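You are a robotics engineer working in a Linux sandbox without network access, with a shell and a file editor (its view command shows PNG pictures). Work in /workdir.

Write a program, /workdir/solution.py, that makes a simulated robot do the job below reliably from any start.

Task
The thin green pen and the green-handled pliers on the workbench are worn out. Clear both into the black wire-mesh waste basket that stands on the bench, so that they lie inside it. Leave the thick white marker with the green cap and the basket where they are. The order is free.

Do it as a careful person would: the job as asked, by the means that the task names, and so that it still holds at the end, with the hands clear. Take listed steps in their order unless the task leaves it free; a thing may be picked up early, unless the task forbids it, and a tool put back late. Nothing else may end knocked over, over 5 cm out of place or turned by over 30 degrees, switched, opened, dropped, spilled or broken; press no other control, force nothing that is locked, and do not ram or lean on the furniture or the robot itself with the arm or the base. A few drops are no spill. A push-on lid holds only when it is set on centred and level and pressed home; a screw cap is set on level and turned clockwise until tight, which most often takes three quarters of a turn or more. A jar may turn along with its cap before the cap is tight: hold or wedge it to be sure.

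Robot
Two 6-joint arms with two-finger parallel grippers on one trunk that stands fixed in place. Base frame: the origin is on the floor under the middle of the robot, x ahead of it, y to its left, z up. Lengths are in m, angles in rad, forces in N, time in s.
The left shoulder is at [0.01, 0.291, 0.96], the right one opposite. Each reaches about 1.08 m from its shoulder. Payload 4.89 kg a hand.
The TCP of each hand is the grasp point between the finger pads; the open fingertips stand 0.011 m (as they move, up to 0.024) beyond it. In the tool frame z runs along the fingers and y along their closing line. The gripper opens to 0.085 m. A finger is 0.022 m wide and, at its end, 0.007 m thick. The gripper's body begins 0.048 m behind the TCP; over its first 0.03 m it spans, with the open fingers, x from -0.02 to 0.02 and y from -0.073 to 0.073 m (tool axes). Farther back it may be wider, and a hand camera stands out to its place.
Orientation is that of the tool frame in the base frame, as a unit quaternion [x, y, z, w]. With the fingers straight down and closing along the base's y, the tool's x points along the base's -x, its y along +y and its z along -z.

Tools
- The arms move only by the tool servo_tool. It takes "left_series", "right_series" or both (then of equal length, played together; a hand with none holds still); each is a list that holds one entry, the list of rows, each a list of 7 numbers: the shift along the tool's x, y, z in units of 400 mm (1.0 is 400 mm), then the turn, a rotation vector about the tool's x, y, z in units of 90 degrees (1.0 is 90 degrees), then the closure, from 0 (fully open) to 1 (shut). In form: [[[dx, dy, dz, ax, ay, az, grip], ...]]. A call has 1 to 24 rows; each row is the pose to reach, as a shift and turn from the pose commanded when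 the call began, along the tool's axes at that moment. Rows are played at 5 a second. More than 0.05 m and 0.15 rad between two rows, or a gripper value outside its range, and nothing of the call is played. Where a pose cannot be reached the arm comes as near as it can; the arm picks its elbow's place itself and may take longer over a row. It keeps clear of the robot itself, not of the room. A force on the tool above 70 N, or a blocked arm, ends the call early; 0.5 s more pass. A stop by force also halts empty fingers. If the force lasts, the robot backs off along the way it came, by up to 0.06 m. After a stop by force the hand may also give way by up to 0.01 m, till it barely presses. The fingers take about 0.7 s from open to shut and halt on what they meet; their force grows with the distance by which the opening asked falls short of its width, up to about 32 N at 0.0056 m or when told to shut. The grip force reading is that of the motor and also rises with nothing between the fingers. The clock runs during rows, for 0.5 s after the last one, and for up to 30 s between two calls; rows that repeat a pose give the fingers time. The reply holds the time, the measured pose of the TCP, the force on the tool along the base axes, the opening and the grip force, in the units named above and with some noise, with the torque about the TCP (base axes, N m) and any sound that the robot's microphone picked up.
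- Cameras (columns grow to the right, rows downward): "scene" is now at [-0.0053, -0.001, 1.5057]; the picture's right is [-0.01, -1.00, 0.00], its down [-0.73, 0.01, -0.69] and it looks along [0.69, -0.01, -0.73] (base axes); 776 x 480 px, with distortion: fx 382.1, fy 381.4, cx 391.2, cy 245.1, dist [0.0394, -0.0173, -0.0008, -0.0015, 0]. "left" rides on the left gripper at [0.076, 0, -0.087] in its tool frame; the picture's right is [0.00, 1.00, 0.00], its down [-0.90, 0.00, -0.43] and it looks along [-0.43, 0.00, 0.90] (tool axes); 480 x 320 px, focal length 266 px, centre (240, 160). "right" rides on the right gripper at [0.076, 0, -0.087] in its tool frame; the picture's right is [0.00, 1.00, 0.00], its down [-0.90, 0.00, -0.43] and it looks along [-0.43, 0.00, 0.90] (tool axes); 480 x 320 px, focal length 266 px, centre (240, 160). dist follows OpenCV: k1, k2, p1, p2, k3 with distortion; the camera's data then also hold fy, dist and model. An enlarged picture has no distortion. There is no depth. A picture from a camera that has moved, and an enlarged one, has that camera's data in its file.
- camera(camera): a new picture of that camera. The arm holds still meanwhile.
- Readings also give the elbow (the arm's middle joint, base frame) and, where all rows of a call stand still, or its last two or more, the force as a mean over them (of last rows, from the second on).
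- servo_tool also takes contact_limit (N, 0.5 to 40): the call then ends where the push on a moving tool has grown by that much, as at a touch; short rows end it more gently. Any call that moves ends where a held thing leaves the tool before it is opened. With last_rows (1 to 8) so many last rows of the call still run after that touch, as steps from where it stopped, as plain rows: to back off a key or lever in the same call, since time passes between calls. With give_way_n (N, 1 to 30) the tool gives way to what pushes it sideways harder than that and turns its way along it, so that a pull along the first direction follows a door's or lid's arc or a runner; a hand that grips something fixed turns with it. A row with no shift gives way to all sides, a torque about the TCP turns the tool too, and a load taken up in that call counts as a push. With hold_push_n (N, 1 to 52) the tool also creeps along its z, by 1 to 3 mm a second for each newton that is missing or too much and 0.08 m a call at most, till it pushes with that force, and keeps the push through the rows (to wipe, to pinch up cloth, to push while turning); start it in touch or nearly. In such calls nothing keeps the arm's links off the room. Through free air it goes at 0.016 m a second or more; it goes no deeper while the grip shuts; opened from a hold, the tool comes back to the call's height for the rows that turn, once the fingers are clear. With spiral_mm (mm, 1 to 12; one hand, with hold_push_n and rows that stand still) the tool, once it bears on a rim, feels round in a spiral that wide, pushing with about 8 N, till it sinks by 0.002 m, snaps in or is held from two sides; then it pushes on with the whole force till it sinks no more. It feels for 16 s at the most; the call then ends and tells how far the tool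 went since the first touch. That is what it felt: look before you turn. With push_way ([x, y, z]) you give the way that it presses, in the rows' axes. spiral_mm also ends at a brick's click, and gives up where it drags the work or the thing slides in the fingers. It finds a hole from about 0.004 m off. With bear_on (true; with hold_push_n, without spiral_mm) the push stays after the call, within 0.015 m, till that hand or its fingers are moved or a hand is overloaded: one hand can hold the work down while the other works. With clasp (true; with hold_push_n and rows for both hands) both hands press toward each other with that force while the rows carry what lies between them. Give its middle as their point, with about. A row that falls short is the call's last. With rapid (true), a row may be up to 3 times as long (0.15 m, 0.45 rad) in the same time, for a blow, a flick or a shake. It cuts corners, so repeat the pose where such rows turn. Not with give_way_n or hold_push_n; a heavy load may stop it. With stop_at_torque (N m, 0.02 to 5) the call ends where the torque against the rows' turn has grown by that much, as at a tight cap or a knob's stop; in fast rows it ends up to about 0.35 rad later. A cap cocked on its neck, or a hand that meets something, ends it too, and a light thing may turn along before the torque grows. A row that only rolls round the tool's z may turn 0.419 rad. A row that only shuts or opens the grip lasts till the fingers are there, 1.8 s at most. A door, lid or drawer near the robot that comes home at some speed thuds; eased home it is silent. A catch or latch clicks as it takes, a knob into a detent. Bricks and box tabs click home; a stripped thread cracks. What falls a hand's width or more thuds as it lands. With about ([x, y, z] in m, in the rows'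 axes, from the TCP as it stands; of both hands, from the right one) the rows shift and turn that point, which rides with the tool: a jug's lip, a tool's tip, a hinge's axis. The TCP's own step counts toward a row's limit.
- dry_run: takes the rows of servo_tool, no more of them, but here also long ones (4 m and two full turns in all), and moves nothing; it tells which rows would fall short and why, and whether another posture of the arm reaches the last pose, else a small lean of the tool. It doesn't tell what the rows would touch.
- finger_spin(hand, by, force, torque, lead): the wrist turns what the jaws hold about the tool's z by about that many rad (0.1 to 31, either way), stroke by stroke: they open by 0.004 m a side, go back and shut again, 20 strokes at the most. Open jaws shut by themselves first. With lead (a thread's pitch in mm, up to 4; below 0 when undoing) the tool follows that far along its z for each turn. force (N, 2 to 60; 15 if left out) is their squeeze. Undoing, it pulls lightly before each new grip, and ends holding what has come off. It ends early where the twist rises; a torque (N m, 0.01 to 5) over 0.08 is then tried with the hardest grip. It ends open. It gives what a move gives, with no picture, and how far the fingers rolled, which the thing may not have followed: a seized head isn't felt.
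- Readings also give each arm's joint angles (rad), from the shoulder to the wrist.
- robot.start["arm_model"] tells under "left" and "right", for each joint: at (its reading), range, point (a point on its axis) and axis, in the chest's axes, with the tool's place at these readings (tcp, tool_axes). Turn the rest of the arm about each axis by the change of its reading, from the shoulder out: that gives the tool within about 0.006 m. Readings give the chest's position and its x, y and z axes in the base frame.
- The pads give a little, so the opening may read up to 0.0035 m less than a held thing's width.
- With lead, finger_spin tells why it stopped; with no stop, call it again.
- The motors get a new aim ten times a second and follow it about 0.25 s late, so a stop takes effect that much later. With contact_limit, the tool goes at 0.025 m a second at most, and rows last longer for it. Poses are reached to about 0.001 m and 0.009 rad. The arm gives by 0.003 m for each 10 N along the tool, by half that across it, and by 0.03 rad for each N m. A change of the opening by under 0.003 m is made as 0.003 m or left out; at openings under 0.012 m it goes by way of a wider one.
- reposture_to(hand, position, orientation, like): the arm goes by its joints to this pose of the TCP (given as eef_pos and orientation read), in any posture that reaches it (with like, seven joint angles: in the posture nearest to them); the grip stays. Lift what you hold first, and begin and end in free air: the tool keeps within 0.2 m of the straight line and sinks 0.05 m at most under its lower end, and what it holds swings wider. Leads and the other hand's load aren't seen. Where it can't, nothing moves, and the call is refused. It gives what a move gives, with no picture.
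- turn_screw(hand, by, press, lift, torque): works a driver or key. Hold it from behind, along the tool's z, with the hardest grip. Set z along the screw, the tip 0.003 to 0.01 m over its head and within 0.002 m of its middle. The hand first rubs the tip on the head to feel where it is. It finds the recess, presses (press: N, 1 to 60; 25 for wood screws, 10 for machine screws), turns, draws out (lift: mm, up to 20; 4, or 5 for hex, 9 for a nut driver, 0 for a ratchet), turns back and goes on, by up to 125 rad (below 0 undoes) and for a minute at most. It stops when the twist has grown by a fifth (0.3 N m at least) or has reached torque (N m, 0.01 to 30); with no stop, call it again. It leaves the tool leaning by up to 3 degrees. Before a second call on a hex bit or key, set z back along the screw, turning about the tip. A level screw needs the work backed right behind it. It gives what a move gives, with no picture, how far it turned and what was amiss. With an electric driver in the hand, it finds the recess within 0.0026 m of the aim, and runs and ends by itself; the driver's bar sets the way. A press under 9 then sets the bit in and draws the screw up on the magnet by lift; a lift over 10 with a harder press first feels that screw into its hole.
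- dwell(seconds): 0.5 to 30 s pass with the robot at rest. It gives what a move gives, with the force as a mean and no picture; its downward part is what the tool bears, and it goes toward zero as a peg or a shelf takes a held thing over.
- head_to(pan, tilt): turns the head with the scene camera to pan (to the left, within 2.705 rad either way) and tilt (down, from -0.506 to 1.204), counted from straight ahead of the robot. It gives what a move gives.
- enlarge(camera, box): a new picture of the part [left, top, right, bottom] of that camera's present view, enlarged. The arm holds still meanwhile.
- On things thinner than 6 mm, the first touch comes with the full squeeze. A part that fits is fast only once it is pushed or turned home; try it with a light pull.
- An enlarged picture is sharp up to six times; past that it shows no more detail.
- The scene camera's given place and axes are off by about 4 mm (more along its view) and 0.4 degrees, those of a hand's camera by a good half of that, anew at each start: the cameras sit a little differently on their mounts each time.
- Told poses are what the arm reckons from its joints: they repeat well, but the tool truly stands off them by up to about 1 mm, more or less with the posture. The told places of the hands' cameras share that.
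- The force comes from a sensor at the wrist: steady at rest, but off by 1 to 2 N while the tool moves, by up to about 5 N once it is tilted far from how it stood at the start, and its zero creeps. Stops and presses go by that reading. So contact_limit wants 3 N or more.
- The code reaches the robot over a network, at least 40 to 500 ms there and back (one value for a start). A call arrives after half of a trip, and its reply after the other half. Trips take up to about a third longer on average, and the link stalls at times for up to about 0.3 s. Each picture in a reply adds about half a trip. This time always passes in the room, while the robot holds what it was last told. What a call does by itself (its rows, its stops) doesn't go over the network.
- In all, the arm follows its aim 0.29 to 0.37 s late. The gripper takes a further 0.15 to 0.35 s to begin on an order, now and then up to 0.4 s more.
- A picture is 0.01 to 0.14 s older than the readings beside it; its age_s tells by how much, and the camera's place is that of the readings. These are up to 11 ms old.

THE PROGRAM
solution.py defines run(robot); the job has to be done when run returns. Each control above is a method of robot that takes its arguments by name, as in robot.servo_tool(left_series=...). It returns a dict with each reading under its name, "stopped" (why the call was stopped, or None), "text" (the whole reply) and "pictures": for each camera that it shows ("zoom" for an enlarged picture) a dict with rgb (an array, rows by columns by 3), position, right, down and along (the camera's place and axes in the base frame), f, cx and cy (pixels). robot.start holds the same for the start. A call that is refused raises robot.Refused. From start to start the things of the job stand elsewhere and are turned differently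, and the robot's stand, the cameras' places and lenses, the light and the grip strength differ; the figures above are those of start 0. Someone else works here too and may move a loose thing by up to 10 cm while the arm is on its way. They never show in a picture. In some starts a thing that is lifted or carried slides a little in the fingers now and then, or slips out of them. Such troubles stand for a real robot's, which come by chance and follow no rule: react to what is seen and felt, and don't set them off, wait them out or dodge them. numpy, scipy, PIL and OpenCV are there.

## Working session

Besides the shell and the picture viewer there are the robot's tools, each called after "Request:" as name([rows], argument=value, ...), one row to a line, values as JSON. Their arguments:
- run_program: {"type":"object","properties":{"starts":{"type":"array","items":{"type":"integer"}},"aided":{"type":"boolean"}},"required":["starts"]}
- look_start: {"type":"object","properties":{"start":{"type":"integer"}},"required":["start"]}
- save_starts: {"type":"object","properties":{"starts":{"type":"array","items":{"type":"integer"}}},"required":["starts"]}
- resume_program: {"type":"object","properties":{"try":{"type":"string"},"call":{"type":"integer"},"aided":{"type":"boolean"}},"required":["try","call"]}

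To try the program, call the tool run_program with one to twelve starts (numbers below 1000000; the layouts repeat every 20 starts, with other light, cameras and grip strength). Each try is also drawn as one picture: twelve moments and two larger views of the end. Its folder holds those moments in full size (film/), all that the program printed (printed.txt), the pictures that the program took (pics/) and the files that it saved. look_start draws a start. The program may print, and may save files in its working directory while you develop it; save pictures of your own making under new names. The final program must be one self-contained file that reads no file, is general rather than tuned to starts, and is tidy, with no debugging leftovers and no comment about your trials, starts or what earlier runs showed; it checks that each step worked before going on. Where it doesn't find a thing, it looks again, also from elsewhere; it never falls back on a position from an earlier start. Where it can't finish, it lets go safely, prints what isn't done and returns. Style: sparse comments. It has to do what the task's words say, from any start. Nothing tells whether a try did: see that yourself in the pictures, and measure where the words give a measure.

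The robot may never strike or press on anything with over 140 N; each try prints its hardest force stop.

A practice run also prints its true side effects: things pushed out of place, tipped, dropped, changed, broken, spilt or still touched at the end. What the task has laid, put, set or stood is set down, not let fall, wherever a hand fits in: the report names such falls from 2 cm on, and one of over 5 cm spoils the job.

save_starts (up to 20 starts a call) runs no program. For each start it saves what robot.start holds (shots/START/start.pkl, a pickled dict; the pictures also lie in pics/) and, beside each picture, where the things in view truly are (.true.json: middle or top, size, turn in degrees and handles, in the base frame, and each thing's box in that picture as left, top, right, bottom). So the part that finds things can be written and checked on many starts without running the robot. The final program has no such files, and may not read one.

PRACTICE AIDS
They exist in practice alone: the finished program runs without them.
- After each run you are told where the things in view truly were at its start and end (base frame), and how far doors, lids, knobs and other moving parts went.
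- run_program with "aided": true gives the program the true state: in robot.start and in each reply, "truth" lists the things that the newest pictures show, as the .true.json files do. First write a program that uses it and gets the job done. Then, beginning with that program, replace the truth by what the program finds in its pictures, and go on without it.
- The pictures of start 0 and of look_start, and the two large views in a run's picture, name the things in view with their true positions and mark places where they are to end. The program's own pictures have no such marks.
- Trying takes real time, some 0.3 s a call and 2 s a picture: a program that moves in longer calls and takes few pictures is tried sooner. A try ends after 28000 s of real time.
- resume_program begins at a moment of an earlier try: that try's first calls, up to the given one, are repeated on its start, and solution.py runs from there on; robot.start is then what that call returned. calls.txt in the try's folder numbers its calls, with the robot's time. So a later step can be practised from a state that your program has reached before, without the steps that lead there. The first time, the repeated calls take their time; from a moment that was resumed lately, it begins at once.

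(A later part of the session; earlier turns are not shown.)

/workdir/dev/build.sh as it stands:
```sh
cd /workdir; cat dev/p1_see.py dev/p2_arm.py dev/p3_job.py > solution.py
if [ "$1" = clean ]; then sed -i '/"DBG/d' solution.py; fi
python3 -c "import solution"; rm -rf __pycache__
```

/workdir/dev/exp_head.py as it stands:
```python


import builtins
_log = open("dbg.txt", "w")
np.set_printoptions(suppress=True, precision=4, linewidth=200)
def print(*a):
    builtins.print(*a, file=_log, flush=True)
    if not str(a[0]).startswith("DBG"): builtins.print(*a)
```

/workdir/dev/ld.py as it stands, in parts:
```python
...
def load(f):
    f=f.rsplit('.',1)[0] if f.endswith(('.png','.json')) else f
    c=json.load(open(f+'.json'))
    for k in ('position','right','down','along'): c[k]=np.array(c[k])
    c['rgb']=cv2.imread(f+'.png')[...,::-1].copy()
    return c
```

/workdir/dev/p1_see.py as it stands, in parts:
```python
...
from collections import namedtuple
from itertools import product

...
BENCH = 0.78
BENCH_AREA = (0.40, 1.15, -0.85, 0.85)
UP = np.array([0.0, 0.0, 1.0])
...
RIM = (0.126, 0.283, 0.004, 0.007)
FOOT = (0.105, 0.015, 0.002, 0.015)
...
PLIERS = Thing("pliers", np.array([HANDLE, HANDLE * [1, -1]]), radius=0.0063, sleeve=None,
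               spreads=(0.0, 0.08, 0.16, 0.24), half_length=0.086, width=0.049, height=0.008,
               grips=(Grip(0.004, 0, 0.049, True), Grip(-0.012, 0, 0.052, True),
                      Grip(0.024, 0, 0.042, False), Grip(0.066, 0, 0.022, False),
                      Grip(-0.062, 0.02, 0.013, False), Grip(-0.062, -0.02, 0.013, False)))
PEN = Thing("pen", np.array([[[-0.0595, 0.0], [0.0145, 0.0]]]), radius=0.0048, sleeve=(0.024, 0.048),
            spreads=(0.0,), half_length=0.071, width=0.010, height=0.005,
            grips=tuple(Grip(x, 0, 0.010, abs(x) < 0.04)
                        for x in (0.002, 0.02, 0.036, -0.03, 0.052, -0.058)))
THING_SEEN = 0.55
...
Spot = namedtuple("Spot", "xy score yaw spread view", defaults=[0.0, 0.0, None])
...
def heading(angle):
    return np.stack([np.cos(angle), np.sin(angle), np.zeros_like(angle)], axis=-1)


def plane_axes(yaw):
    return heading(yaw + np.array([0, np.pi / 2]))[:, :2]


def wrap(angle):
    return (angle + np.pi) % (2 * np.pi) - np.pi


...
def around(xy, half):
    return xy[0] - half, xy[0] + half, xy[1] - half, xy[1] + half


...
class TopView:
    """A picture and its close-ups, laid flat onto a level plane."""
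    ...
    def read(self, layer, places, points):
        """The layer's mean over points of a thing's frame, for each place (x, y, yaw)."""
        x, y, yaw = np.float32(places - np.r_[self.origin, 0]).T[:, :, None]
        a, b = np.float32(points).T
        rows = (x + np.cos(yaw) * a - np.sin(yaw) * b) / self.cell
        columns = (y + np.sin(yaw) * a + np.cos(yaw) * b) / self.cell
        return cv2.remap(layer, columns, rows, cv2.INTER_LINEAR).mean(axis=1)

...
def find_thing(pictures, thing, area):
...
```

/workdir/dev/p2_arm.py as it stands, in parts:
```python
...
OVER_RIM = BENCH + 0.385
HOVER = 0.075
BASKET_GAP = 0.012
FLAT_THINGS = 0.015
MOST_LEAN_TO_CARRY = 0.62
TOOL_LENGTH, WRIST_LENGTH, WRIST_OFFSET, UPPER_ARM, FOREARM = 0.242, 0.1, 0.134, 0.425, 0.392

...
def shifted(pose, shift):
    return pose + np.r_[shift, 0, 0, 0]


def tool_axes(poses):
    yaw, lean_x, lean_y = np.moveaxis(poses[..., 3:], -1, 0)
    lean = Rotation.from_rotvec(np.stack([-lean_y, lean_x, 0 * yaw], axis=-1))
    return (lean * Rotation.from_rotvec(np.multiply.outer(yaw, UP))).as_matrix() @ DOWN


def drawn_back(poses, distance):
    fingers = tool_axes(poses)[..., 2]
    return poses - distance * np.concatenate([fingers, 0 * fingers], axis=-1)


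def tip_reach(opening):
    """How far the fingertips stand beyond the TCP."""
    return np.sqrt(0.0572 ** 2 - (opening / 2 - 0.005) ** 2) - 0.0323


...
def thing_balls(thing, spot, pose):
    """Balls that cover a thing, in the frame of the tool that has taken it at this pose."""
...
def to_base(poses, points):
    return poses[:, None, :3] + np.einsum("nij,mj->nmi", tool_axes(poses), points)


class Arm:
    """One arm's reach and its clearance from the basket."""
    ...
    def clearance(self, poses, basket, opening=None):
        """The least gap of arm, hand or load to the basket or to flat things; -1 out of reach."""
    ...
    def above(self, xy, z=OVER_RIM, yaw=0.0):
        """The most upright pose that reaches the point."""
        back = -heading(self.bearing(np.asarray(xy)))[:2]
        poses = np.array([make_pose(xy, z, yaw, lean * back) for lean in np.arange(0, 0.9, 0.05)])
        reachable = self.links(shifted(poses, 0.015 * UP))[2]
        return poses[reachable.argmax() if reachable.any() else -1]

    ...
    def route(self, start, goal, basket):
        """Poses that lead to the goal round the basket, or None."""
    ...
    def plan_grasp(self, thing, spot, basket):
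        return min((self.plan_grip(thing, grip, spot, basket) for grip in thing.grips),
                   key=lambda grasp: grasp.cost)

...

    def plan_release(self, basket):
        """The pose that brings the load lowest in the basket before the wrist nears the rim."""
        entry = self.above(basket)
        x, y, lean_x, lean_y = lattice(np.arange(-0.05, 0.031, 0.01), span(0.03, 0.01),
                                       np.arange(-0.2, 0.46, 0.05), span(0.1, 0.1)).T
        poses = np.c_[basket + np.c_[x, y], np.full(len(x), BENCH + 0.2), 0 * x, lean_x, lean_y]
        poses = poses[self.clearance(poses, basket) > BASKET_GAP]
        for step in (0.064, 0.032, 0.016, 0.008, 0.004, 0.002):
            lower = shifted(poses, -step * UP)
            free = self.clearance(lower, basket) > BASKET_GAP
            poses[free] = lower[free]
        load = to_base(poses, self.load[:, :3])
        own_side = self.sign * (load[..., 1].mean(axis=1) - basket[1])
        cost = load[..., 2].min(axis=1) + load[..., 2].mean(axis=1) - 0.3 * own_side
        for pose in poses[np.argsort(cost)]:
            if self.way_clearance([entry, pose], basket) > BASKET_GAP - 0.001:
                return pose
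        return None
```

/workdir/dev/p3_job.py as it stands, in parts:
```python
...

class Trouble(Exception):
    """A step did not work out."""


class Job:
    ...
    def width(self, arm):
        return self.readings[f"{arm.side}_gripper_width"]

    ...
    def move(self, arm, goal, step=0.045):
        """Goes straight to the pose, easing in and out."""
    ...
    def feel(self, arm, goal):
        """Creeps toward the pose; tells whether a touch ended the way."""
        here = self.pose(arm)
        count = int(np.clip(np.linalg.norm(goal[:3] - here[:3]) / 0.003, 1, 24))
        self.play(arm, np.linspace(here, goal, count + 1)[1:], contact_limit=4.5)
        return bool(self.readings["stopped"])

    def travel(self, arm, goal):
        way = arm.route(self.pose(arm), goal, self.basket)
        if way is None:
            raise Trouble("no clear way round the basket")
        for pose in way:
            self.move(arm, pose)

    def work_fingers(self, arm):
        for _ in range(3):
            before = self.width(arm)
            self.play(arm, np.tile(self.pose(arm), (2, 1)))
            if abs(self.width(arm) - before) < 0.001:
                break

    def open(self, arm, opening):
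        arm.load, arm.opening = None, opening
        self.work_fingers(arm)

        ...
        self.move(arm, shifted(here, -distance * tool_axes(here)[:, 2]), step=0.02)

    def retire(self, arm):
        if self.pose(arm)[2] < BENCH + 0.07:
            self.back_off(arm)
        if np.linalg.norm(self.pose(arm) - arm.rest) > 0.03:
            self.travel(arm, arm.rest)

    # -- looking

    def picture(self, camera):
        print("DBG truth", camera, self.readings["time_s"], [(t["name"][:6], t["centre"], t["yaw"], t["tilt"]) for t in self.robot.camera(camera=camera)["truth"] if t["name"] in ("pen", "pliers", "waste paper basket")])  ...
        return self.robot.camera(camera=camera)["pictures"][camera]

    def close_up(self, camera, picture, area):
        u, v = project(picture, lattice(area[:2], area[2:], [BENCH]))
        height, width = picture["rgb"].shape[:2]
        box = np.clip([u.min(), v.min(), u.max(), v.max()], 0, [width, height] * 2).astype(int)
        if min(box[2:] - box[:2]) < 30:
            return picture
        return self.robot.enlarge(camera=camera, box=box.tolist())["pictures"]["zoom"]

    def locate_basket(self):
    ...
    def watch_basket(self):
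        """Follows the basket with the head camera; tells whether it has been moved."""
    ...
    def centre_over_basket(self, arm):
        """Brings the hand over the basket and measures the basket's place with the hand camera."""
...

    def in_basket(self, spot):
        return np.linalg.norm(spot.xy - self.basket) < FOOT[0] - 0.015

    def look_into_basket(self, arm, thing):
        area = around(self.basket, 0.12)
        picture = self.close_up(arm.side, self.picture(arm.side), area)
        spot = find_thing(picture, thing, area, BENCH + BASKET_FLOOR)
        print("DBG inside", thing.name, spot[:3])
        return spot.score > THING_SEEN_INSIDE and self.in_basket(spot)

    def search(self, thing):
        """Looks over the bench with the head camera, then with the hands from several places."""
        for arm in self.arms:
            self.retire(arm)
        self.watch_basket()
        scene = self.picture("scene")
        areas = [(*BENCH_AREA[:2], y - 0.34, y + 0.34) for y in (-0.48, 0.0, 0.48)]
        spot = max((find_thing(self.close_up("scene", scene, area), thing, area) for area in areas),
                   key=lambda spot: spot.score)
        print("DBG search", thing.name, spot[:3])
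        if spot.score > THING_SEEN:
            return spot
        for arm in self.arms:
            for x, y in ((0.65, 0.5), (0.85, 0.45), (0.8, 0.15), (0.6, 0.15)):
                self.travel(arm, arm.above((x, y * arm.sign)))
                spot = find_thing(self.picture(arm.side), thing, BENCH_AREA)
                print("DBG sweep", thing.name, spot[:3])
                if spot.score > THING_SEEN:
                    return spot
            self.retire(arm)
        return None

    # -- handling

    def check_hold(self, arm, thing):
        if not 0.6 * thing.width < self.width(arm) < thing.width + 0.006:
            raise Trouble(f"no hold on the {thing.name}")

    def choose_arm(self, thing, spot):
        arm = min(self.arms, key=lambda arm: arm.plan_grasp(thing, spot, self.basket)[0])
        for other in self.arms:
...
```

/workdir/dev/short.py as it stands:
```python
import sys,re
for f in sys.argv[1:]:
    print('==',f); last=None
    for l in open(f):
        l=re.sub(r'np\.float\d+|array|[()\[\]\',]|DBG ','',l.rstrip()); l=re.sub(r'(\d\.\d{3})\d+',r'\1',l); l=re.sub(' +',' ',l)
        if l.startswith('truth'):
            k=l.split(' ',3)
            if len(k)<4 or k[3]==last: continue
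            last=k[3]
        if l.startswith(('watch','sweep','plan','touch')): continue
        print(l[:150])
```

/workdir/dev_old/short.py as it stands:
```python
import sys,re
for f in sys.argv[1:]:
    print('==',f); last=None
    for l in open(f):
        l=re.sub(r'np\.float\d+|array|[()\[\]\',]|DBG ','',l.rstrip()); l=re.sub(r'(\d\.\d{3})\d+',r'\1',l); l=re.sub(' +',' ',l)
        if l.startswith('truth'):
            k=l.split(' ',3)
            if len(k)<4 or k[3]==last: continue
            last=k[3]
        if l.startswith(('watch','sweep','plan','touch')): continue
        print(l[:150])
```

View /workdir/dev/a.png

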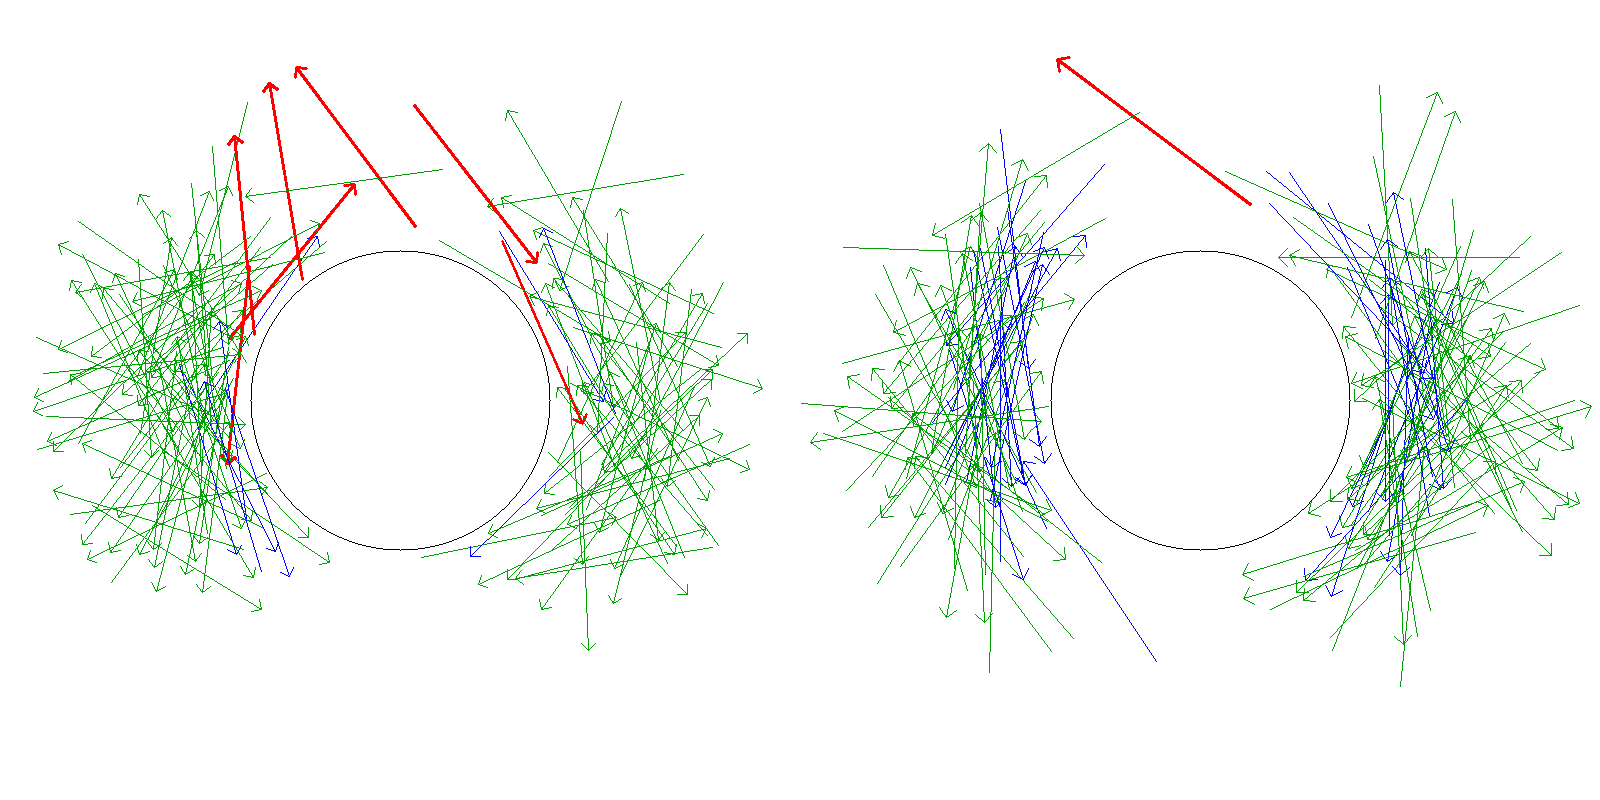

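```bash
cd /workdir && python3 - <<'E'
s=open('dev/p2_arm.py').read()
s=s.replace("MOST_LEAN_TO_CARRY = 0.62\n","MOST_LEAN_TO_CARRY = 0.35\nBESIDE_BASKET = 0.25\n")
s=s.replace('''    def plan_release(self''','''    def plan_pull(self, pose, spot, basket):
        """How far the hand can draw a thing sideways, away from the basket."""
        aside = spot.xy[1] - basket[1]
        shift = np.copysign(max(BESIDE_BASKET - abs(aside), 0), aside)
        poses = np.linspace(pose, shifted(pose, (0, shift, 0)), 20)
        gaps = np.minimum.accumulate(self.clearance(poses, basket))
        return poses[gaps > min(gaps[0], BASKET_GAP) - 0.002][-1]

    def plan_release(self''')
open('dev/p2_arm.py','w').write(s)

s=open('dev/p3_job.py').read()
a=s.index("    def open(self"); b=s.index("    # -- looking")
s=s[:a]+'''    def open(self, arm):
        arm.load = None
        self.work_fingers(arm)

    def back_off(self, arm, distance):
        self.move(arm, drawn_back(self.pose(arm), distance), step=0.02)

    def let_go(self, arm):
        """Empties the hand; a load that is still up in the air is first set down."""
        self.work_fingers(arm)
        here = self.pose(arm)
        inside = np.linalg.norm(here[:2] - self.basket) < FOOT[0] and here[2] < BENCH + RIM[1]
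        if self.width(arm) > 0.004 and here[2] > BENCH + 0.045 and not inside:
            xy = self.basket + [0, BESIDE_BASKET * arm.sign]
            self.travel(arm, arm.above(xy, here[2]))
            self.feel(arm, arm.above(xy, BENCH + 0.012))
        self.open(arm)

    def retire(self, arm):
        if arm.load is not None:
            self.let_go(arm)
        if self.pose(arm)[2] < BENCH + 0.055:
            self.back_off(arm, HOVER)
        if np.linalg.norm(self.pose(arm) - arm.rest) > 0.03:
            self.travel(arm, arm.rest)

    def retire_all(self, but=None):
        for arm in self.arms:
            if arm is not but:
                self.retire(arm)

'''+s[b:]
a=s.index("    def in_basket(self")
s=s[:a]+'''    def in_basket(self, spot):
        return spot.score > THING_SEEN and np.linalg.norm(spot.xy - self.basket) < FOOT[0] - 0.012

    def look_down(self, arm, thing, xy):
        self.retire_all(but=arm)
        self.travel(arm, arm.above(np.clip(xy - [0.05, 0], (0.5, -0.6), (0.8, 0.6))))
        picture = self.picture(arm.side)
        guess = find_thing([picture], thing, BENCH_AREA)
        print("DBG guess", thing.name, guess[:4])
        detail = self.close_up(arm.side, picture, around(guess.xy, 0.1))
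        return find_thing([picture, detail], thing, around(guess.xy, 0.16))

    def look_close(self, arm, thing, spot):
        seen = find_thing([self.picture(arm.side)], thing, around(spot.xy, 0.22))
        print("DBG close", seen[:4])
        if seen.score < THING_SEEN:
            raise Trouble(f"lost sight of the {thing.name}")
        return seen

    def search(self, thing):
        """The head camera hints where to look; the hand cameras look there, then elsewhere."""
        self.retire_all()
        self.watch_basket()
        scene = self.picture("scene")
        details = [self.close_up("scene", scene, (*BENCH_AREA[:2], y - 0.25, y + 0.25))
                   for y in (-0.5, 0.5, 0.0)]
        hint = find_thing([scene, *details], thing, BENCH_AREA)
        print("DBG hint", thing.name, hint[:4])
        for xy in (hint.xy, self.basket, *(self.basket + LOOKOUTS)):
            arm = max(self.arms, key=lambda arm: arm.sign * xy[1])
            spot = self.look_down(arm, thing, xy)
            print("DBG down", thing.name, spot[:4])
            if spot.score > THING_SEEN:
                if np.linalg.norm(spot.xy - self.basket) < RIM[0]:
                    self.centre_over_basket(arm)
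                return spot
        return None

    # -- handling

    def check_place(self, arm, thing, spot):
        seen = self.look_close(arm, thing, spot)
        along, across = np.abs(plane_axes(spot.yaw) @ (seen.xy - spot.xy))
        if along > 0.008 or across > 0.004 or abs(wrap(seen.yaw - spot.yaw)) > 0.1:
            raise Trouble(f"the place of the {thing.name} has changed")

    def check_hold(self, arm, grasp):
        if not 0.6 * grasp.width < self.width(arm) < 1.25 * grasp.width:
            raise Trouble(f"the {arm.side} hand has no proper hold")

    def line_up(self, arm, thing, spot):
        """Brings the open hand over the thing until a close look agrees with the aim."""
        least_gap = 0.03
        for _ in range(8):
            grasp = arm.plan_grasp(thing, spot, self.basket)
            print("DBG plan", grasp)
            aim = drawn_back(grasp.pose, HOVER)
            change = aim - self.pose(arm)
            if grasp.gap < least_gap:
                if not least_gap:
                    raise Trouble(f"no room to grip the {thing.name}")
                self.centre_over_basket(arm)
                least_gap = 0
            elif np.linalg.norm(change[:3]) > 0.025 or np.linalg.norm(change[3:]) > 0.2:
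                arm.opening = grasp.opening
                self.travel(arm, aim)
                spot = self.look_close(arm, thing, spot)
            else:
                return spot, grasp
        raise Trouble(f"could not line up with the {thing.name}")

    def seize(self, arm, thing, spot, grasp):
        # The fingers grow longer as they shut, so after touching the bench they give way by that much.
        touch = drawn_back(grasp.pose, tip_reach(grasp.opening) - tip_reach(grasp.width))
        steepness = -tool_axes(touch)[2, 2]
        arm.opening = grasp.opening
        self.move(arm, drawn_back(touch, 0.024 / steepness), step=0.025)
        self.check_place(arm, thing, spot)
        if not self.feel(arm, drawn_back(touch, -0.008 / steepness)):
            raise Trouble("the fingers did not meet the bench")
        print("DBG touch", round(self.pose(arm)[2] - touch[2], 4), self.readings["time_s"])
        pose = shifted(grasp.pose, (self.pose(arm)[2] - touch[2] + 0.001) * UP)
        self.move(arm, pose)
        self.check_place(arm, thing, spot)
        arm.load = thing_balls(thing, spot, pose) if grasp.firm else []
        self.work_fingers(arm)
        print("DBG grip", self.width(arm), (self.pose(arm) - pose).round(4), self.readings[f"{arm.side}_contact_force"])
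        self.check_hold(arm, grasp)

    def pull_clear(self, arm, spot):
        raised = shifted(self.pose(arm), 0.003 * UP)
        self.move(arm, raised)
        self.move(arm, arm.plan_pull(raised, spot, self.basket), step=0.02)
        self.open(arm)

    def carry(self, arm, grasp):
        """Keeps the load low until it is beside the basket, then takes it over the rim."""
        self.back_off(arm, 0.055)
        self.check_hold(arm, grasp)
        for z in (self.pose(arm)[2], OVER_RIM):
            self.travel(arm, arm.above(self.basket + [0, BESIDE_BASKET * arm.sign], z))
            self.check_hold(arm, grasp)
        self.centre_over_basket(arm)
        self.check_hold(arm, grasp)

    def deposit(self, arm):
        entry, release = arm.above(self.basket), arm.plan_release(self.basket)
        if release is None:
            raise Trouble("the hand does not fit into the basket")
        print("DBG release", release.round(3), to_base(release[None], arm.load[:, :3])[0, :, 2].round(3))
        self.move(arm, entry)
        self.move(arm, entry + 0.85 * (release - entry), step=0.03)
        self.feel(arm, release)
        print("DBG low", self.readings["stopped"], self.width(arm), self.readings["time_s"])
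        self.open(arm)
        self.move(arm, entry, step=0.03)

    def clear_away(self, thing):
        """Tells whether the thing has ended up in the basket."""
        released = False
        for _ in range(ATTEMPTS):
            with self.surviving_trouble():
                spot = self.search(thing)
                if spot is None:
                    print(f"Cannot see the {thing.name}" + (" after letting go in the basket." if released else "."))
                    return released
                if self.in_basket(spot):
                    return True
                released = False
                arm = min(self.arms, key=lambda arm: arm.plan_grasp(thing, spot, self.basket).cost)
                self.retire_all(but=arm)
                spot, grasp = self.line_up(arm, thing, spot)
                self.seize(arm, thing, spot, grasp)
                if not grasp.firm:
                    self.pull_clear(arm, spot)
                    continue
                self.carry(arm, grasp)
                self.deposit(arm)
                released = True
                if self.in_basket(self.look_down(arm, thing, self.basket)):
                    return True
        return False

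    @contextmanager
    def surviving_trouble(self):
        try:
            yield
        except (Trouble, self.robot.Refused) as trouble:
            print(f"Setback: {trouble}")
            print("DBG at", self.readings["time_s"], [self.pose(arm).round(3) for arm in self.arms])


def run(robot):
    job = Job(robot)
    cleared = set()
    with job.surviving_trouble():
        for arm in job.arms:
            job.move(arm, arm.rest)
        job.locate_basket()
        for thing in (PEN, PLIERS) * 2:
            if thing.name not in cleared and job.clear_away(thing):
                cleared.add(thing.name)
        for _ in range(3):
            with job.surviving_trouble():
                job.retire_all()
                break
    for thing in (PEN, PLIERS):
        print(f"{thing.name}: " + ("in the basket" if thing.name in cleared else "NOT DONE"))
'''
s=s.replace('''class Trouble(Exception):''','''ATTEMPTS = 10
LOOKOUTS = np.array([(0, 0.25), (0.05, 0.55), (0.2, 0.15), (0.2, -0.15), (0, -0.25), (0.05, -0.55)])


class Trouble(Exception):''')
s='\n'.join(l for l in s.split('\n') if 'DBG truth' not in l)
open('dev/p3_job.py','w').write(s)
s=open('dev/p1_see.py').read()
s=s.replace("from itertools","from contextlib import contextmanager\nfrom itertools")
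open('dev/p1_see.py','w').write(s)
E
sh dev/build.sh
cat > dev/t2.py <<'E'
import sys,json,pickle,time; sys.path.insert(0,'.')
from solution import *
np.set_printoptions(suppress=True,linewidth=200)
for i in range(20):
    s=pickle.load(open(f'shots/{i}/start.pkl','rb')); T={t['name']:t for t in json.load(open(f'shots/{i}/pics/000_scene.true.json'))['things']}
    b=np.array(T['waste paper basket']['centre'][:2])
    for th,side in ((PLIERS,'left'),(PEN,'right')):
        a=Arm(s,side); v=TopView([s['pictures']['scene']],(0,.01,0,.01),.78); y=np.radians(T[th.name]['yaw'])
        sp=Spot(np.array(T[th.name]['centre'][:2])+(.007 if th is PLIERS else 0)*heading(y+np.pi/2)[:2],1,y,0,v)
        t=time.time(); g=a.plan_grasp(th,sp,b); a.opening=g.opening
        w=a.route(a.above(sp.xy-[.05,0]),drawn_back(g.pose,HOVER),b)
        a.load=thing_balls(th,sp,g.pose); r=a.plan_release(b); l=to_base(r[None],a.load[:,:3])[0,:,2]-th.height-.784
        print(i,th.name,g.firm,round(g.gap,3),g.pose.round(2),len(w),'rel',(r-np.r_[b,0,0,0,0]).round(3),l.min().round(3),l[1].round(3),a.above(b-[.05,0])[4].round(2),round(time.time()-t,1))
E
python3 dev/t2.py; cat dev/exp_head.py >> solution.py
```

```text
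0 pliers True 0.051 [0.71 0.34 0.8  0.05 0.   0.  ] 1 rel [-0.01   0.02   0.876  0.     0.3    0.   ] 0.047 0.07 -0.0 0.2
0 pen True 0.055 [ 0.6  -0.38  0.8   1.52  0.    0.  ] 1 rel [-0.02  -0.03   0.872  0.     0.3    0.   ] 0.044 0.063 -0.0 0.2
1 pliers True 0.051 [ 0.78  0.43  0.8  -0.33  0.    0.  ] 1 rel [0.    0.01  0.876 0.    0.25  0.1  ] 0.053 0.07 -0.0 0.2
1 pen True 0.042 [ 0.75 -0.17  0.8   1.71 -0.    0.  ] 1 rel [-0.01  -0.02   0.878  0.     0.2   -0.1  ] 0.057 0.07 -0.18 0.2
2 pliers True 0.051 [0.66 0.41 0.8  1.26 0.   0.  ] 1 rel [-0.01   0.01   0.876  0.     0.3    0.1  ] 0.045 0.072 -0.0 0.2
2 pen True 0.055 [ 0.65 -0.2   0.8  -0.63  0.    0.  ] 1 rel [-0.01  -0.03   0.872  0.     0.3    0.   ] 0.045 0.065 -0.04 0.2
3 pliers True 0.051 [0.64 0.45 0.8  1.2  0.   0.  ] 1 rel [0.    0.01  0.876 0.    0.25  0.1  ] 0.053 0.07 -0.04 0.2
3 pen True 0.055 [ 0.62 -0.41  0.8  -1.55 -0.    0.  ] 1 rel [-0.02  -0.02   0.872  0.     0.3   -0.1  ] 0.044 0.063 -0.0 0.3
4 pliers True 0.015 [ 0.77  0.19  0.8   0.    0.3  -0.  ] 2 rel [0.01  0.02  0.884 0.    0.1   0.   ] 0.058 0.073 -0.0 0.3
4 pen True 0.055 [ 0.69 -0.25  0.8   0.87  0.    0.  ] 1 rel [-0.01  -0.03   0.872  0.     0.3    0.   ] 0.045 0.065 -0.0 0.3
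5 pliers True 0.051 [ 0.59  0.36  0.8  -1.15  0.    0.  ] 1 rel [0.01  0.02  0.878 0.    0.2   0.   ] 0.058 0.074 -0.0 0.2
5 pen True 0.052 [ 0.59 -0.3   0.8  -1.31 -0.    0.  ] 1 rel [-0.02  -0.03   0.872  0.     0.3    0.   ] 0.044 0.063 -0.0 0.2
6 pliers True 0.051 [0.66 0.31 0.8  0.91 0.   0.  ] 1 rel [0.    0.01  0.876 0.    0.25  0.1  ] 0.053 0.07 -0.0 0.2
6 pen True 0.038 [ 0.59 -0.2   0.8   0.75  0.    0.  ] 1 rel [-0.01  -0.03   0.872  0.     0.3    0.   ] 0.045 0.065 -0.0 0.2
7 pliers True 0.051 [0.74 0.45 0.8  0.28 0.   0.  ] 1 rel [-0.01   0.01   0.876  0.     0.3    0.1  ] 0.045 0.072 -0.0 0.2
7 pen True 0.055 [ 0.81 -0.32  0.8  -0.07  0.    0.  ] 1 rel [-0.01  -0.03   0.872  0.     0.25   0.   ] 0.048 0.064 -0.04 0.2
8 pliers True 0.051 [0.68 0.26 0.8  0.21 0.   0.  ] 1 rel [-0.01   0.02   0.876  0.     0.3    0.   ] 0.047 0.07 -0.0 0.2
8 pen True 0.039 [ 0.63 -0.22  0.8   1.48  0.    0.  ] 1 rel [-0.02  -0.03   0.872  0.     0.3    0.   ] 0.044 0.063 -0.0 0.2
9 pliers True 0.051 [0.64 0.45 0.8  0.47 0.   0.  ] 1 rel [-0.01   0.02   0.876  0.     0.3    0.   ] 0.047 0.07 -0.0 0.2
9 pen True 0.046 [ 0.71 -0.23  0.8   1.64  0.    0.  ] 1 rel [-0.02  -0.03   0.872  0.     0.3    0.   ] 0.044 0.063 -0.0 0.2
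10 pliers True 0.015 [0.68 0.26 0.8  0.05 0.   0.  ] 2 rel [-0.01   0.01   0.876  0.     0.3    0.1  ] 0.045 0.072 -0.0 0.2
10 pen True 0.055 [ 0.86 -0.34  0.8   0.23  0.    0.  ] 1 rel [-0.02  -0.03   0.872  0.     0.3    0.   ] 0.044 0.063 -0.04 0.3
11 pliers True 0.051 [ 0.77  0.42  0.8  -1.31  0.    0.  ] 1 rel [0.01  0.02  0.878 0.    0.2   0.   ] 0.058 0.074 -0.0 0.2
11 pen True 0.055 [ 0.6  -0.29  0.8   0.24  0.    0.  ] 1 rel [-0.01  -0.03   0.872  0.     0.3    0.   ] 0.045 0.065 -0.0 0.2
12 pliers True 0.051 [ 0.71  0.38  0.8  -0.63 -0.    0.  ] 1 rel [-0.01   0.01   0.876  0.     0.3    0.1  ] 0.045 0.072 -0.0 0.2
12 pen True 0.055 [ 0.67 -0.2   0.8   0.89  0.    0.  ] 1 rel [-0.01  -0.03   0.872  0.     0.3    0.   ] 0.045 0.065 -0.04 0.2
13 pliers True 0.051 [0.79 0.47 0.8  0.03 0.   0.  ] 1 rel [0.    0.01  0.878 0.    0.2   0.1  ] 0.058 0.072 -0.09 0.2
13 pen True 0.041 [ 0.82 -0.23  0.81 -0.77  0.11 -0.1 ] 1 rel [-0.01  -0.03   0.872  0.     0.25   0.   ] 0.055 0.062 -0.09 0.2
14 pliers True 0.051 [ 0.78  0.43  0.8  -1.33 -0.    0.  ] 1 rel [-0.01   0.01   0.876  0.     0.3    0.1  ] 0.045 0.072 -0.0 0.2
14 pen True 0.055 [ 0.91 -0.39  0.8   0.47  0.    0.  ] 1 rel [-0.02  -0.03   0.872  0.     0.3    0.   ] 0.044 0.063 -0.0 0.2
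15 pliers True 0.051 [ 0.69  0.52  0.8  -0.05  0.    0.  ] 1 rel [0.    0.01  0.876 0.    0.25  0.1  ] 0.053 0.07 -0.0 0.2
15 pen True 0.045 [ 0.73 -0.18  0.8   1.41  0.    0.  ] 1 rel [-0.01  -0.03   0.872  0.     0.3    0.   ] 0.045 0.065 -0.04 0.2
16 pliers True 0.051 [ 0.81  0.37  0.8  -1.54 -0.    0.  ] 1 rel [-0.01   0.01   0.876  0.     0.3    0.1  ] 0.045 0.072 -0.0 0.2
16 pen True 0.055 [ 0.74 -0.27  0.8   0.54  0.    0.  ] 1 rel [-0.01  -0.03   0.872  0.     0.3    0.   ] 0.045 0.065 -0.0 0.2
17 pliers True 0.051 [ 0.72  0.32  0.8  -0.59  0.    0.  ] 1 rel [0.    0.01  0.876 0.    0.25  0.1  ] 0.053 0.07 -0.0 0.2
17 pen True 0.055 [ 0.71 -0.38  0.8  -0.05  0.    0.  ] 1 rel [-0.01  -0.03   0.872  0.     0.3    0.   ] 0.045 0.065 -0.0 0.2
18 pliers True 0.051 [ 0.67  0.47  0.8  -1.36  0.    0.  ] 1 rel [0.    0.01  0.876 0.    0.25  0.1  ] 0.053 0.07 -0.0 0.3
18 pen True 0.055 [ 0.73 -0.31  0.8   0.37  0.    0.  ] 1 rel [-0.02  -0.03   0.872  0.     0.3    0.   ] 0.044 0.063 -0.0 0.3
19 pliers True 0.051 [ 0.67  0.47  0.8  -1.38  0.    0.  ] 1 rel [0.    0.01  0.876 0.    0.25  0.1  ] 0.053 0.07 -0.0 0.3
19 pen True 0.055 [ 0.91 -0.38  0.8   0.14  0.    0.  ] 1 rel [-0.01  -0.03   0.872  0.     0.3    0.   ] 0.044 0.063 -0.04 0.2
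```

Request:
run_program(starts=[1,2,3,4])

```text
start 1: the program ran to its end; ended at 135 s after 68 calls; force stops 0; side effects: none; picture: runs/009_start1/film.png
truly, at the start (base frame, m): pen middle [0.753, -0.176, 0.785], turned 98.0 degrees; waste paper basket middle [0.77, 0.05, 0.925], turned -90.0 degrees; pliers middle [0.77, 0.424, 0.788], turned -19.0 degrees
truly, at the end (base frame, m): pen middle [0.765, 0.023, 0.789], turned 1.0 degrees; waste paper basket middle [0.77, 0.05, 0.925], turned -90.0 degrees; pliers middle [0.76, 0.051, 0.792], turned -1.0 degrees
truly, parts that move: sprung holder jaw slides from 0 (shut) to 10 (open) mm: -0.2 at the start, -0.2 to -0.2 on the way, -0.2 at the end; small carton flap turns from 0 (shut) to 88 (open) degrees: 0 at the start, 0 to 0 on the way, 0 at the end; brass wool slides from 0 (shut) to 8 (open) mm: -0 at the start, -0 to -0 on the way, -0 at the end; test button slides from 0 (shut) to 2 (open) mm: -0 at the start, -0 to -0 on the way, -0 at the end; flash button slides from 0 (shut) to 2 (open) mm: -0 at the start, -0 to -0 on the way, -0 at the end; tester lid turns from 0 (shut) to 95 (open) degrees: -0 at the start, -0 to -0 on the way, -0 at the end; tester pressure plate slides from 0 (shut) to 12 (open) mm: -0 at the start, -0 to -0 on the way, -0 at the end; voltage dial turns from 0 (shut) to 270 (open) degrees: 0 at the start, 0 to 0 on the way, 0 at the end
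pen: in the basket
pliers: in the basket

start 2: the program ran to its end; ended at 165 s after 82 calls; force stops 0; side effects: none; picture: runs/009_start2/film.png
truly, at the start (base frame, m): pen middle [0.649, -0.201, 0.785], turned -36.0 degrees; waste paper basket middle [0.72, 0.05, 0.925], turned -90.0 degrees; pliers middle [0.652, 0.416, 0.788], turned -108.0 degrees
truly, at the end (base frame, m): pen middle [0.702, 0.018, 0.789], turned 2.0 degrees; waste paper basket middle [0.72, 0.05, 0.925], turned -90.0 degrees; pliers middle [0.712, 0.05, 0.792], turned -1.0 degrees
truly, parts that move: sprung holder jaw slides from 0 (shut) to 10 (open) mm: -0.2 at the start, -0.2 to -0.2 on the way, -0.2 at the end; small carton flap turns from 0 (shut) to 88 (open) degrees: 0 at the start, 0 to 0 on the way, 0 at the end; top drawer unit drawer slides from 0 (shut) to 328 (open) mm: 0 at the start, 0 to 0 on the way, 0 at the end; brass wool slides from 0 (shut) to 8 (open) mm: -0 at the start, -0 to -0 on the way, -0 at the end; test button slides from 0 (shut) to 2 (open) mm: -0 at the start, -0 to -0 on the way, -0 at the end; flash button slides from 0 (shut) to 2 (open) mm: -0 at the start, -0 to -0 on the way, -0 at the end; tester lid turns from 0 (shut) to 95 (open) degrees: -0 at the start, -0 to -0 on the way, -0 at the end; tester pressure plate slides from 0 (shut) to 12 (open) mm: -0 at the start, -0 to -0 on the way, -0 at the end
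Setback: the place of the pliers has changed
pen: in the basket
pliers: in the basket

start 3: the program ran to its end; ended at 260 s after 110 calls; force stops 0; side effects: none; picture: runs/009_start3/film.png
truly, at the start (base frame, m): pen middle [0.618, -0.416, 0.785], turned 91.0 degrees; waste paper basket middle [0.72, -0.05, 0.925], turned -90.0 degrees; pliers middle [0.642, 0.447, 0.788], turned 69.0 degrees
truly, at the end (base frame, m): pen middle [0.699, -0.081, 0.788], turned 0.0 degrees; waste paper basket middle [0.72, -0.05, 0.925], turned -90.0 degrees; pliers middle [0.708, -0.055, 0.792], turned -4.0 degrees
truly, parts that move: kitchen scale tare button slides from 0 (shut) to 2 (open) mm: -0 at the start, -0 to -0 on the way, -0 at the end; sprung holder jaw slides from 0 (shut) to 10 (open) mm: -0.2 at the start, -0.2 to -0.2 on the way, -0.2 at the end; top drawer unit drawer slides from 0 (shut) to 328 (open) mm: 0 at the start, 0 to 0 on the way, 0 at the end; small carton flap turns from 0 (shut) to 88 (open) degrees: 0 at the start, 0 to 0 on the way, 0 at the end; tester lid turns from 0 (shut) to 95 (open) degrees: -0 at the start, -0 to -0 on the way, -0 at the end; voltage dial turns from 0 (shut) to 270 (open) degrees: 0 at the start, 0 to 0 on the way, 0 at the end; tester pressure plate slides from 0 (shut) to 12 (open) mm: -0 at the start, -0 to -0 on the way, -0 at the end
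Setback: could not line up with the pen
pen: in the basket
pliers: in the basket

start 4: the program ran to its end; ended at 154 s after 85 calls; force stops 0; side effects: none; picture: runs/009_start4/film.png
truly, at the start (base frame, m): pen middle [0.684, -0.254, 0.785], turned 50.0 degrees; waste paper basket middle [0.72, 0.0, 0.925], turned -90.0 degrees; pliers middle [0.749, 0.192, 0.788], turned 180.0 degrees
truly, at the end (base frame, m): pen middle [0.699, -0.03, 0.788], turned 1.0 degrees; waste paper basket middle [0.72, 0.0, 0.925], turned -90.0 degrees; pliers middle [0.726, 0.025, 0.792], turned -176.0 degrees
truly, parts that move: sprung holder jaw slides from 0 (shut) to 10 (open) mm: -0.2 at the start, -0.2 to -0.2 on the way, -0.2 at the end; small carton flap turns from 0 (shut) to 88 (open) degrees: 0 at the start, 0 to 0 on the way, 0 at the end; kitchen scale tare button slides from 0 (shut) to 2 (open) mm: -0 at the start, -0 to -0 on the way, -0 at the end; top drawer unit drawer slides from 0 (shut) to 328 (open) mm: 0 at the start, 0 to 0 on the way, 0 at the end; brass wool slides from 0 (shut) to 8 (open) mm: -0 at the start, -0 to -0 on the way, -0 at the end; flash button slides from 0 (shut) to 2 (open) mm: -0 at the start, -0 to -0 on the way, -0 at the end; test button slides from 0 (shut) to 2 (open) mm: -0 at the start, -0 to -0 on the way, -0 at the end; tester lid turns from 0 (shut) to 95 (open) degrees: -0 at the start, -0 to -0 on the way, -0 at the end
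Setback: lost sight of the pen
pen: in the basket
pliers: in the basket
```

```bash
cd /workdir && sed -i "s/('watch','sweep','plan','touch')/('watch',)/; s/l\[:150\]/l[:170]/" dev/short.py && python3 dev/short.py runs/009_start{1,2,3,4}/dbg.txt
```

```text
== runs/009_start1/dbg.txt
basket 0.788 0.052 0.685 0.0
hint pen 0.763 -0.175 0.599 1.725 0.0
guess pen 0.749 -0.171 0.880 1.719 0.0
down pen 0.749 -0.172 0.851 1.718 0.0
plan Graspcost=2.542 gap=0.044 pose= 0.749 -0.170 0.804 1.718 -0. 0. width=0.01 opening=0.033 firm=np.True_
close 0.748 -0.175 0.872 1.711 0.0
plan Graspcost=2.533 gap=0.047 pose= 0.748 -0.173 0.804 1.711 -0. 0. width=0.01 opening=0.033 firm=np.True_
close 0.747 -0.174 0.875 1.718 0.0
touch -0.0 34.0
close 0.748 -0.175 0.878 1.711 0.0
grip 0.01 -0.000 -0.000 -0.000 -0.008 0.002 0.003 -0.1 0.0 -0.1
over 0.769 0.054 0.504 0.0
release 0.77 0.024 0.88 0. 0.1 0. 0.853 0.859 0.859 0.866 0.866
low None 0.009 60.1
guess pen 0.766 0.026 0.833 0.046 0.0
hint pliers 0.794 0.440 0.631 -0.260 0.019
guess pliers 0.767 0.433 0.885 -0.336 0.010
down pliers 0.767 0.433 0.862 -0.336 0.010
plan Graspcost=2.190 gap=0.051 pose= 0.771 0.431 0.801 -0.336 0. 0. width=0.049 opening=0.073 firm=np.True_
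close 0.768 0.432 0.886 -0.343 0.0
plan Graspcost=2.195 gap=0.051 pose= 0.772 0.430 0.801 -0.343 0. 0. width=0.049 opening=0.072 firm=np.True_
close 0.768 0.432 0.857 -0.342 0.0
touch -0.000 95.4
close 0.768 0.431 0.850 -0.342 0.0
grip 0.049 -0.000 -0. -0. -0.000 -0. -0. -0.1 -0.7 0.4
over 0.771 0.051 0.419 0.0
release 0.771 0.061 0.876 0. 0.25 0.1 0.844 0.862 0.865 0.881 0.884
low None 0.049 119.3
guess pliers 0.755 0.060 0.667 0.007 0.0
pen: in the basket
pliers: in the basket
== runs/009_start2/dbg.txt
basket 0.704 0.048 0.375 0.0
hint pen 0.641 -0.197 0.859 -0.651 0.0
guess pen 0.654 -0.201 0.740 -0.637 0.0
down pen 0.654 -0.202 0.677 -0.651 0.0
plan Graspcost=2.029 gap=0.054 pose= 0.655 -0.203 0.804 -0.651 0. 0. width=0.01 opening=0.033 firm=np.True_
close 0.653 -0.202 0.804 -0.631 0.0
plan Graspcost=2.022 gap=0.054 pose= 0.655 -0.203 0.804 -0.631 0. 0. width=0.01 opening=0.033 firm=np.True_
close 0.653 -0.201 0.690 -0.604 0.0
touch -0.000 33.1
close 0.653 -0.201 0.700 -0.583 0.0
grip 0.01 -0. 0.000 -0.000 0.007 -0.000 -0.001 0.9 0.8 -0.2
over 0.725 0.049 0.561 0.0
release 0.715 0.02 0.872 0. 0.3 0. 0.833 0.853 0.853 0.872 0.872
low None 0.009 59.0
guess pen 0.708 0.019 0.846 0.053 0.0
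hint pliers 0.649 0.413 0.853 -1.873 0.010
guess pliers 0.663 0.415 0.836 -1.879 0.010
down pliers 0.663 0.416 0.875 -1.879 0.010
plan Graspcost=2.061 gap=0.051 pose=0.661 0.412 0.801 1.261 0. 0. width=0.049 opening=0.073 firm=np.True_
close 0.660 0.418 0.751 -1.880 0.019
plan Graspcost=2.054 gap=0.051 pose=0.659 0.414 0.801 1.260 0. 0. width=0.049 opening=0.075 firm=np.True_
close 0.678 0.362 0.854 -1.376 0.010
Setback: the place of the pliers has changed
at 92.8 0.66 0.414 0.818 1.263 -0.004 -0.005 0.5 -0.45 1.196 0.002 -0. 0.002
hint pliers 0.665 0.358 0.724 -1.389 0.0
guess pliers 0.680 0.360 0.846 -1.389 0.010
down pliers 0.681 0.360 0.871 -1.375 0.010
plan Graspcost=2.147 gap=0.051 pose= 0.682 0.356 0.801 -1.376 0. 0. width=0.049 opening=0.073 firm=np.True_
close 0.677 0.360 0.756 -1.382 0.019
plan Graspcost=2.137 gap=0.051 pose= 0.678 0.356 0.801 -1.383 0. 0. width=0.049 opening=0.075 firm=np.True_
close 0.677 0.361 0.686 -1.375 0.019
touch 0.000 120.8
close 0.677 0.360 0.656 -1.375 0.019
grip 0.049 -0.000 0.000 -0.000 -0.006 -0.001 0.001 -0.4 0.4 -0.1
over 0.722 0.049 0.546 0.0
release 0.722 0.059 0.876 0. 0.25 0.1 0.843 0.861 0.864 0.88 0.884
low None 0.049 148.4
guess pliers 0.713 0.055 0.782 -0.027 0.010
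pen: in the basket
pliers: in the basket
== runs/009_start3/dbg.txt
basket 0.711 -0.042 0.600 0.0
hint pen 0.612 -0.406 0.842 1.605 0.0
guess pen 0.619 -0.413 0.886 1.576 0.0
down pen 0.619 -0.413 0.890 1.577 0.0
plan Graspcost=1.991 gap=0.054 pose= 0.619 -0.411 0.804 -1.564 -0. 0. width=0.01 opening=0.033 firm=np.True_
close 0.617 -0.419 0.805 1.570 0.0
plan Graspcost=2.774 gap=0.054 pose= 0.617 -0.383 0.804 1.570 0. 0. width=0.01 opening=0.033 firm=np.True_
close 0.615 -0.411 0.888 1.569 0.0
plan Graspcost=1.981 gap=0.054 pose= 0.615 -0.409 0.804 1.569 0. 0. width=0.01 opening=0.033 firm=np.True_
close 0.615 -0.411 0.887 1.577 0.0
plan Graspcost=1.978 gap=0.054 pose= 0.615 -0.409 0.804 -1.564 -0. 0. width=0.01 opening=0.033 firm=np.True_
close 0.616 -0.419 0.778 1.577 0.0
plan Graspcost=3.188 gap=0.054 pose= 0.622 -0.383 0.804 -1.564 -0. 0. width=0.01 opening=0.033 firm=np.True_
close 0.617 -0.420 0.784 1.570 0.0
plan Graspcost=4.564 gap=0.054 pose= 0.610 -0.450 0.804 -1.570 0. 0. width=0.01 opening=0.033 firm=np.True_
close 0.617 -0.417 0.838 1.570 0.0
plan Graspcost=1.987 gap=0.054 pose= 0.617 -0.415 0.804 1.570 0. 0. width=0.01 opening=0.033 firm=np.True_
close 0.615 -0.410 0.883 1.577 0.0
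plan Graspcost=1.978 gap=0.054 pose= 0.615 -0.408 0.804 -1.564 -0. 0. width=0.01 opening=0.033 firm=np.True_
close 0.617 -0.419 0.798 1.570 0.0
Setback: could not line up with the pen
at 79.7 0.5 0.45 1.195 0. 0.002 -0. 0.615 -0.409 0.88 -1.568 0.001 0.001
hint pen 0.612 -0.406 0.841 1.605 0.0
guess pen 0.619 -0.413 0.875 1.576 0.0
down pen 0.619 -0.414 0.893 1.584 0.0
plan Graspcost=1.990 gap=0.054 pose= 0.619 -0.412 0.804 -1.556 -0. 0. width=0.01 opening=0.033 firm=np.True_
close 0.617 -0.419 0.783 1.577 0.0
plan Graspcost=2.942 gap=0.054 pose= 0.616 -0.383 0.804 -1.564 -0. 0. width=0.01 opening=0.033 firm=np.True_
close 0.617 -0.421 0.783 1.570 0.0
plan Graspcost=4.943 gap=0.054 pose= 0.611 -0.419 0.804 1.570 0. 0. width=0.01 opening=0.033 firm=np.True_
close 0.615 -0.411 0.888 1.584 0.0
plan Graspcost=1.977 gap=0.054 pose= 0.615 -0.409 0.804 -1.557 -0. 0. width=0.01 opening=0.033 firm=np.True_
close 0.617 -0.419 0.801 1.569 0.0
plan Graspcost=2.826 gap=0.054 pose= 0.617 -0.383 0.804 1.569 0. 0. width=0.01 opening=0.033 firm=np.True_
close 0.615 -0.411 0.895 1.569 0.0
plan Graspcost=1.981 gap=0.054 pose= 0.615 -0.409 0.804 1.569 0. 0. width=0.01 opening=0.033 firm=np.True_
close 0.615 -0.410 0.887 1.570 0.0
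plan Graspcost=1.981 gap=0.054 pose= 0.615 -0.408 0.804 1.570 0. 0. width=0.01 opening=0.033 firm=np.True_
close 0.615 -0.410 0.888 1.584 0.0
touch -0.000 145.1
close 0.615 -0.409 0.892 1.584 0.0
grip 0.009 -0.000 0.000 0. 0. 0.004 -0.004 0.4 -0.7 1.4
over 0.722 -0.049 0.762 0.0
release 0.712 -0.079 0.874 0. 0.3 0. 0.836 0.855 0.855 0.875 0.875
low None 0.009 174.2
guess pen 0.704 -0.079 0.822 0.013 0.0
hint pliers 0.624 0.446 0.858 1.201 0.0
guess pliers 0.631 0.447 0.813 1.208 0.0
down pliers 0.631 0.447 0.839 1.208 0.010
plan Graspcost=1.958 gap=0.051 pose=0.632 0.450 0.801 1.208 0. 0. width=0.049 opening=0.073 firm=np.True_
close 0.632 0.448 0.716 1.215 0.010
plan Graspcost=1.961 gap=0.051 pose=0.633 0.452 0.801 1.215 0. 0. width=0.049 opening=0.073 firm=np.True_
close 0.633 0.450 0.750 1.208 0.019
touch -0.000 213.3
close 0.633 0.451 0.761 1.208 0.019
grip 0.049 -0.000 -0.000 0. 0.002 -0.005 0.003 -1.1 0.0 -0.4
over 0.720 -0.048 0.584 0.0
release 0.721 -0.038 0.876 0. 0.25 0.1 0.844 0.862 0.865 0.881 0.884
low None 0.049 241.8
guess pliers 0.701 -0.045 0.612 -0.053 0.0
pen: in the basket
pliers: in the basket
== runs/009_start4/dbg.txt
basket 0.713 0. 0.623 0.0
hint pen 0.681 -0.250 0.836 0.865 0.0
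guess pen 0.685 -0.248 0.891 0.866 0.0
down pen 0.684 -0.249 0.890 0.866 0.0
plan Graspcost=2.116 gap=0.054 pose= 0.686 -0.247 0.804 0.866 0. 0. width=0.01 opening=0.033 firm=np.True_
close 0.683 -0.250 0.881 0.866 0.0
plan Graspcost=2.112 gap=0.054 pose= 0.685 -0.248 0.804 0.866 0. 0. width=0.01 opening=0.033 firm=np.True_
close 0.633 -0.290 0.391 0.859 0.0
Setback: lost sight of the pen
at 25.6 0.5 0.45 1.194 0.002 0.002 -0.002 0.685 -0.249 0.828 0.866 0.005 -0.002
hint pen 0.628 -0.293 0.841 0.859 0.0
guess pen 0.631 -0.292 0.885 0.866 0.0
down pen 0.630 -0.292 0.892 0.866 0.0
plan Graspcost=1.928 gap=0.054 pose= 0.632 -0.290 0.804 0.866 0. 0. width=0.01 opening=0.033 firm=np.True_
close 0.630 -0.293 0.885 0.866 0.0
plan Graspcost=1.925 gap=0.054 pose= 0.631 -0.291 0.804 0.866 0. 0. width=0.01 opening=0.033 firm=np.True_
close 0.631 -0.292 0.888 0.859 0.0
touch -0.000 49.8
close 0.631 -0.292 0.890 0.859 0.0
grip 0.009 -0.000 -0.000 0. -0.006 -0.006 -0.005 0.2 -0.4 -0.4
over 0.720 0.002 0.721 0.0
release 0.711 -0.028 0.872 0. 0.3 0. 0.834 0.853 0.853 0.873 0.873
low None 0.009 74.2
guess pen 0.702 -0.026 0.844 0.033 0.0
hint pliers 0.75 0.180 0.874 3.135 0.010
guess pliers 0.756 0.185 0.885 3.135 0.010
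down pliers 0.756 0.185 0.894 3.135 0.010
plan Graspcost=3.519 gap=0.016 pose= 0.775 0.192 0.803 -0.006 0.3 -0.001 width=0.052 opening=0.077 firm=np.True_
over 0.726 0.001 0.659 0.0
plan Graspcost=3.561 gap=0.015 pose= 0.775 0.192 0.803 -0.006 0.3 -0.001 width=0.052 opening=0.077 firm=np.True_
close 0.753 0.185 0.907 3.134 0.0
plan Graspcost=3.597 gap=0.013 pose= 0.771 0.191 0.803 -0.007 0.3 -0.002 width=0.052 opening=0.075 firm=np.True_
close 0.752 0.185 0.866 3.128 0.0
touch 0.000 113.9
close 0.750 0.185 0.755 3.121 0.0
grip 0.054 0.000 -0. 0.001 -0.001 -0.000 0.008 -0.3 -2.4 1.9
over 0.725 0.001 0.533 0.0
release 0.736 0.022 0.884 0. 0.1 0. 0.849 0.864 0.864 0.88 0.88 
low None 0.054 137.1
guess pliers 0.737 0.019 0.800 -3.074 0.010
pen: in the basket
pliers: in the basket
```

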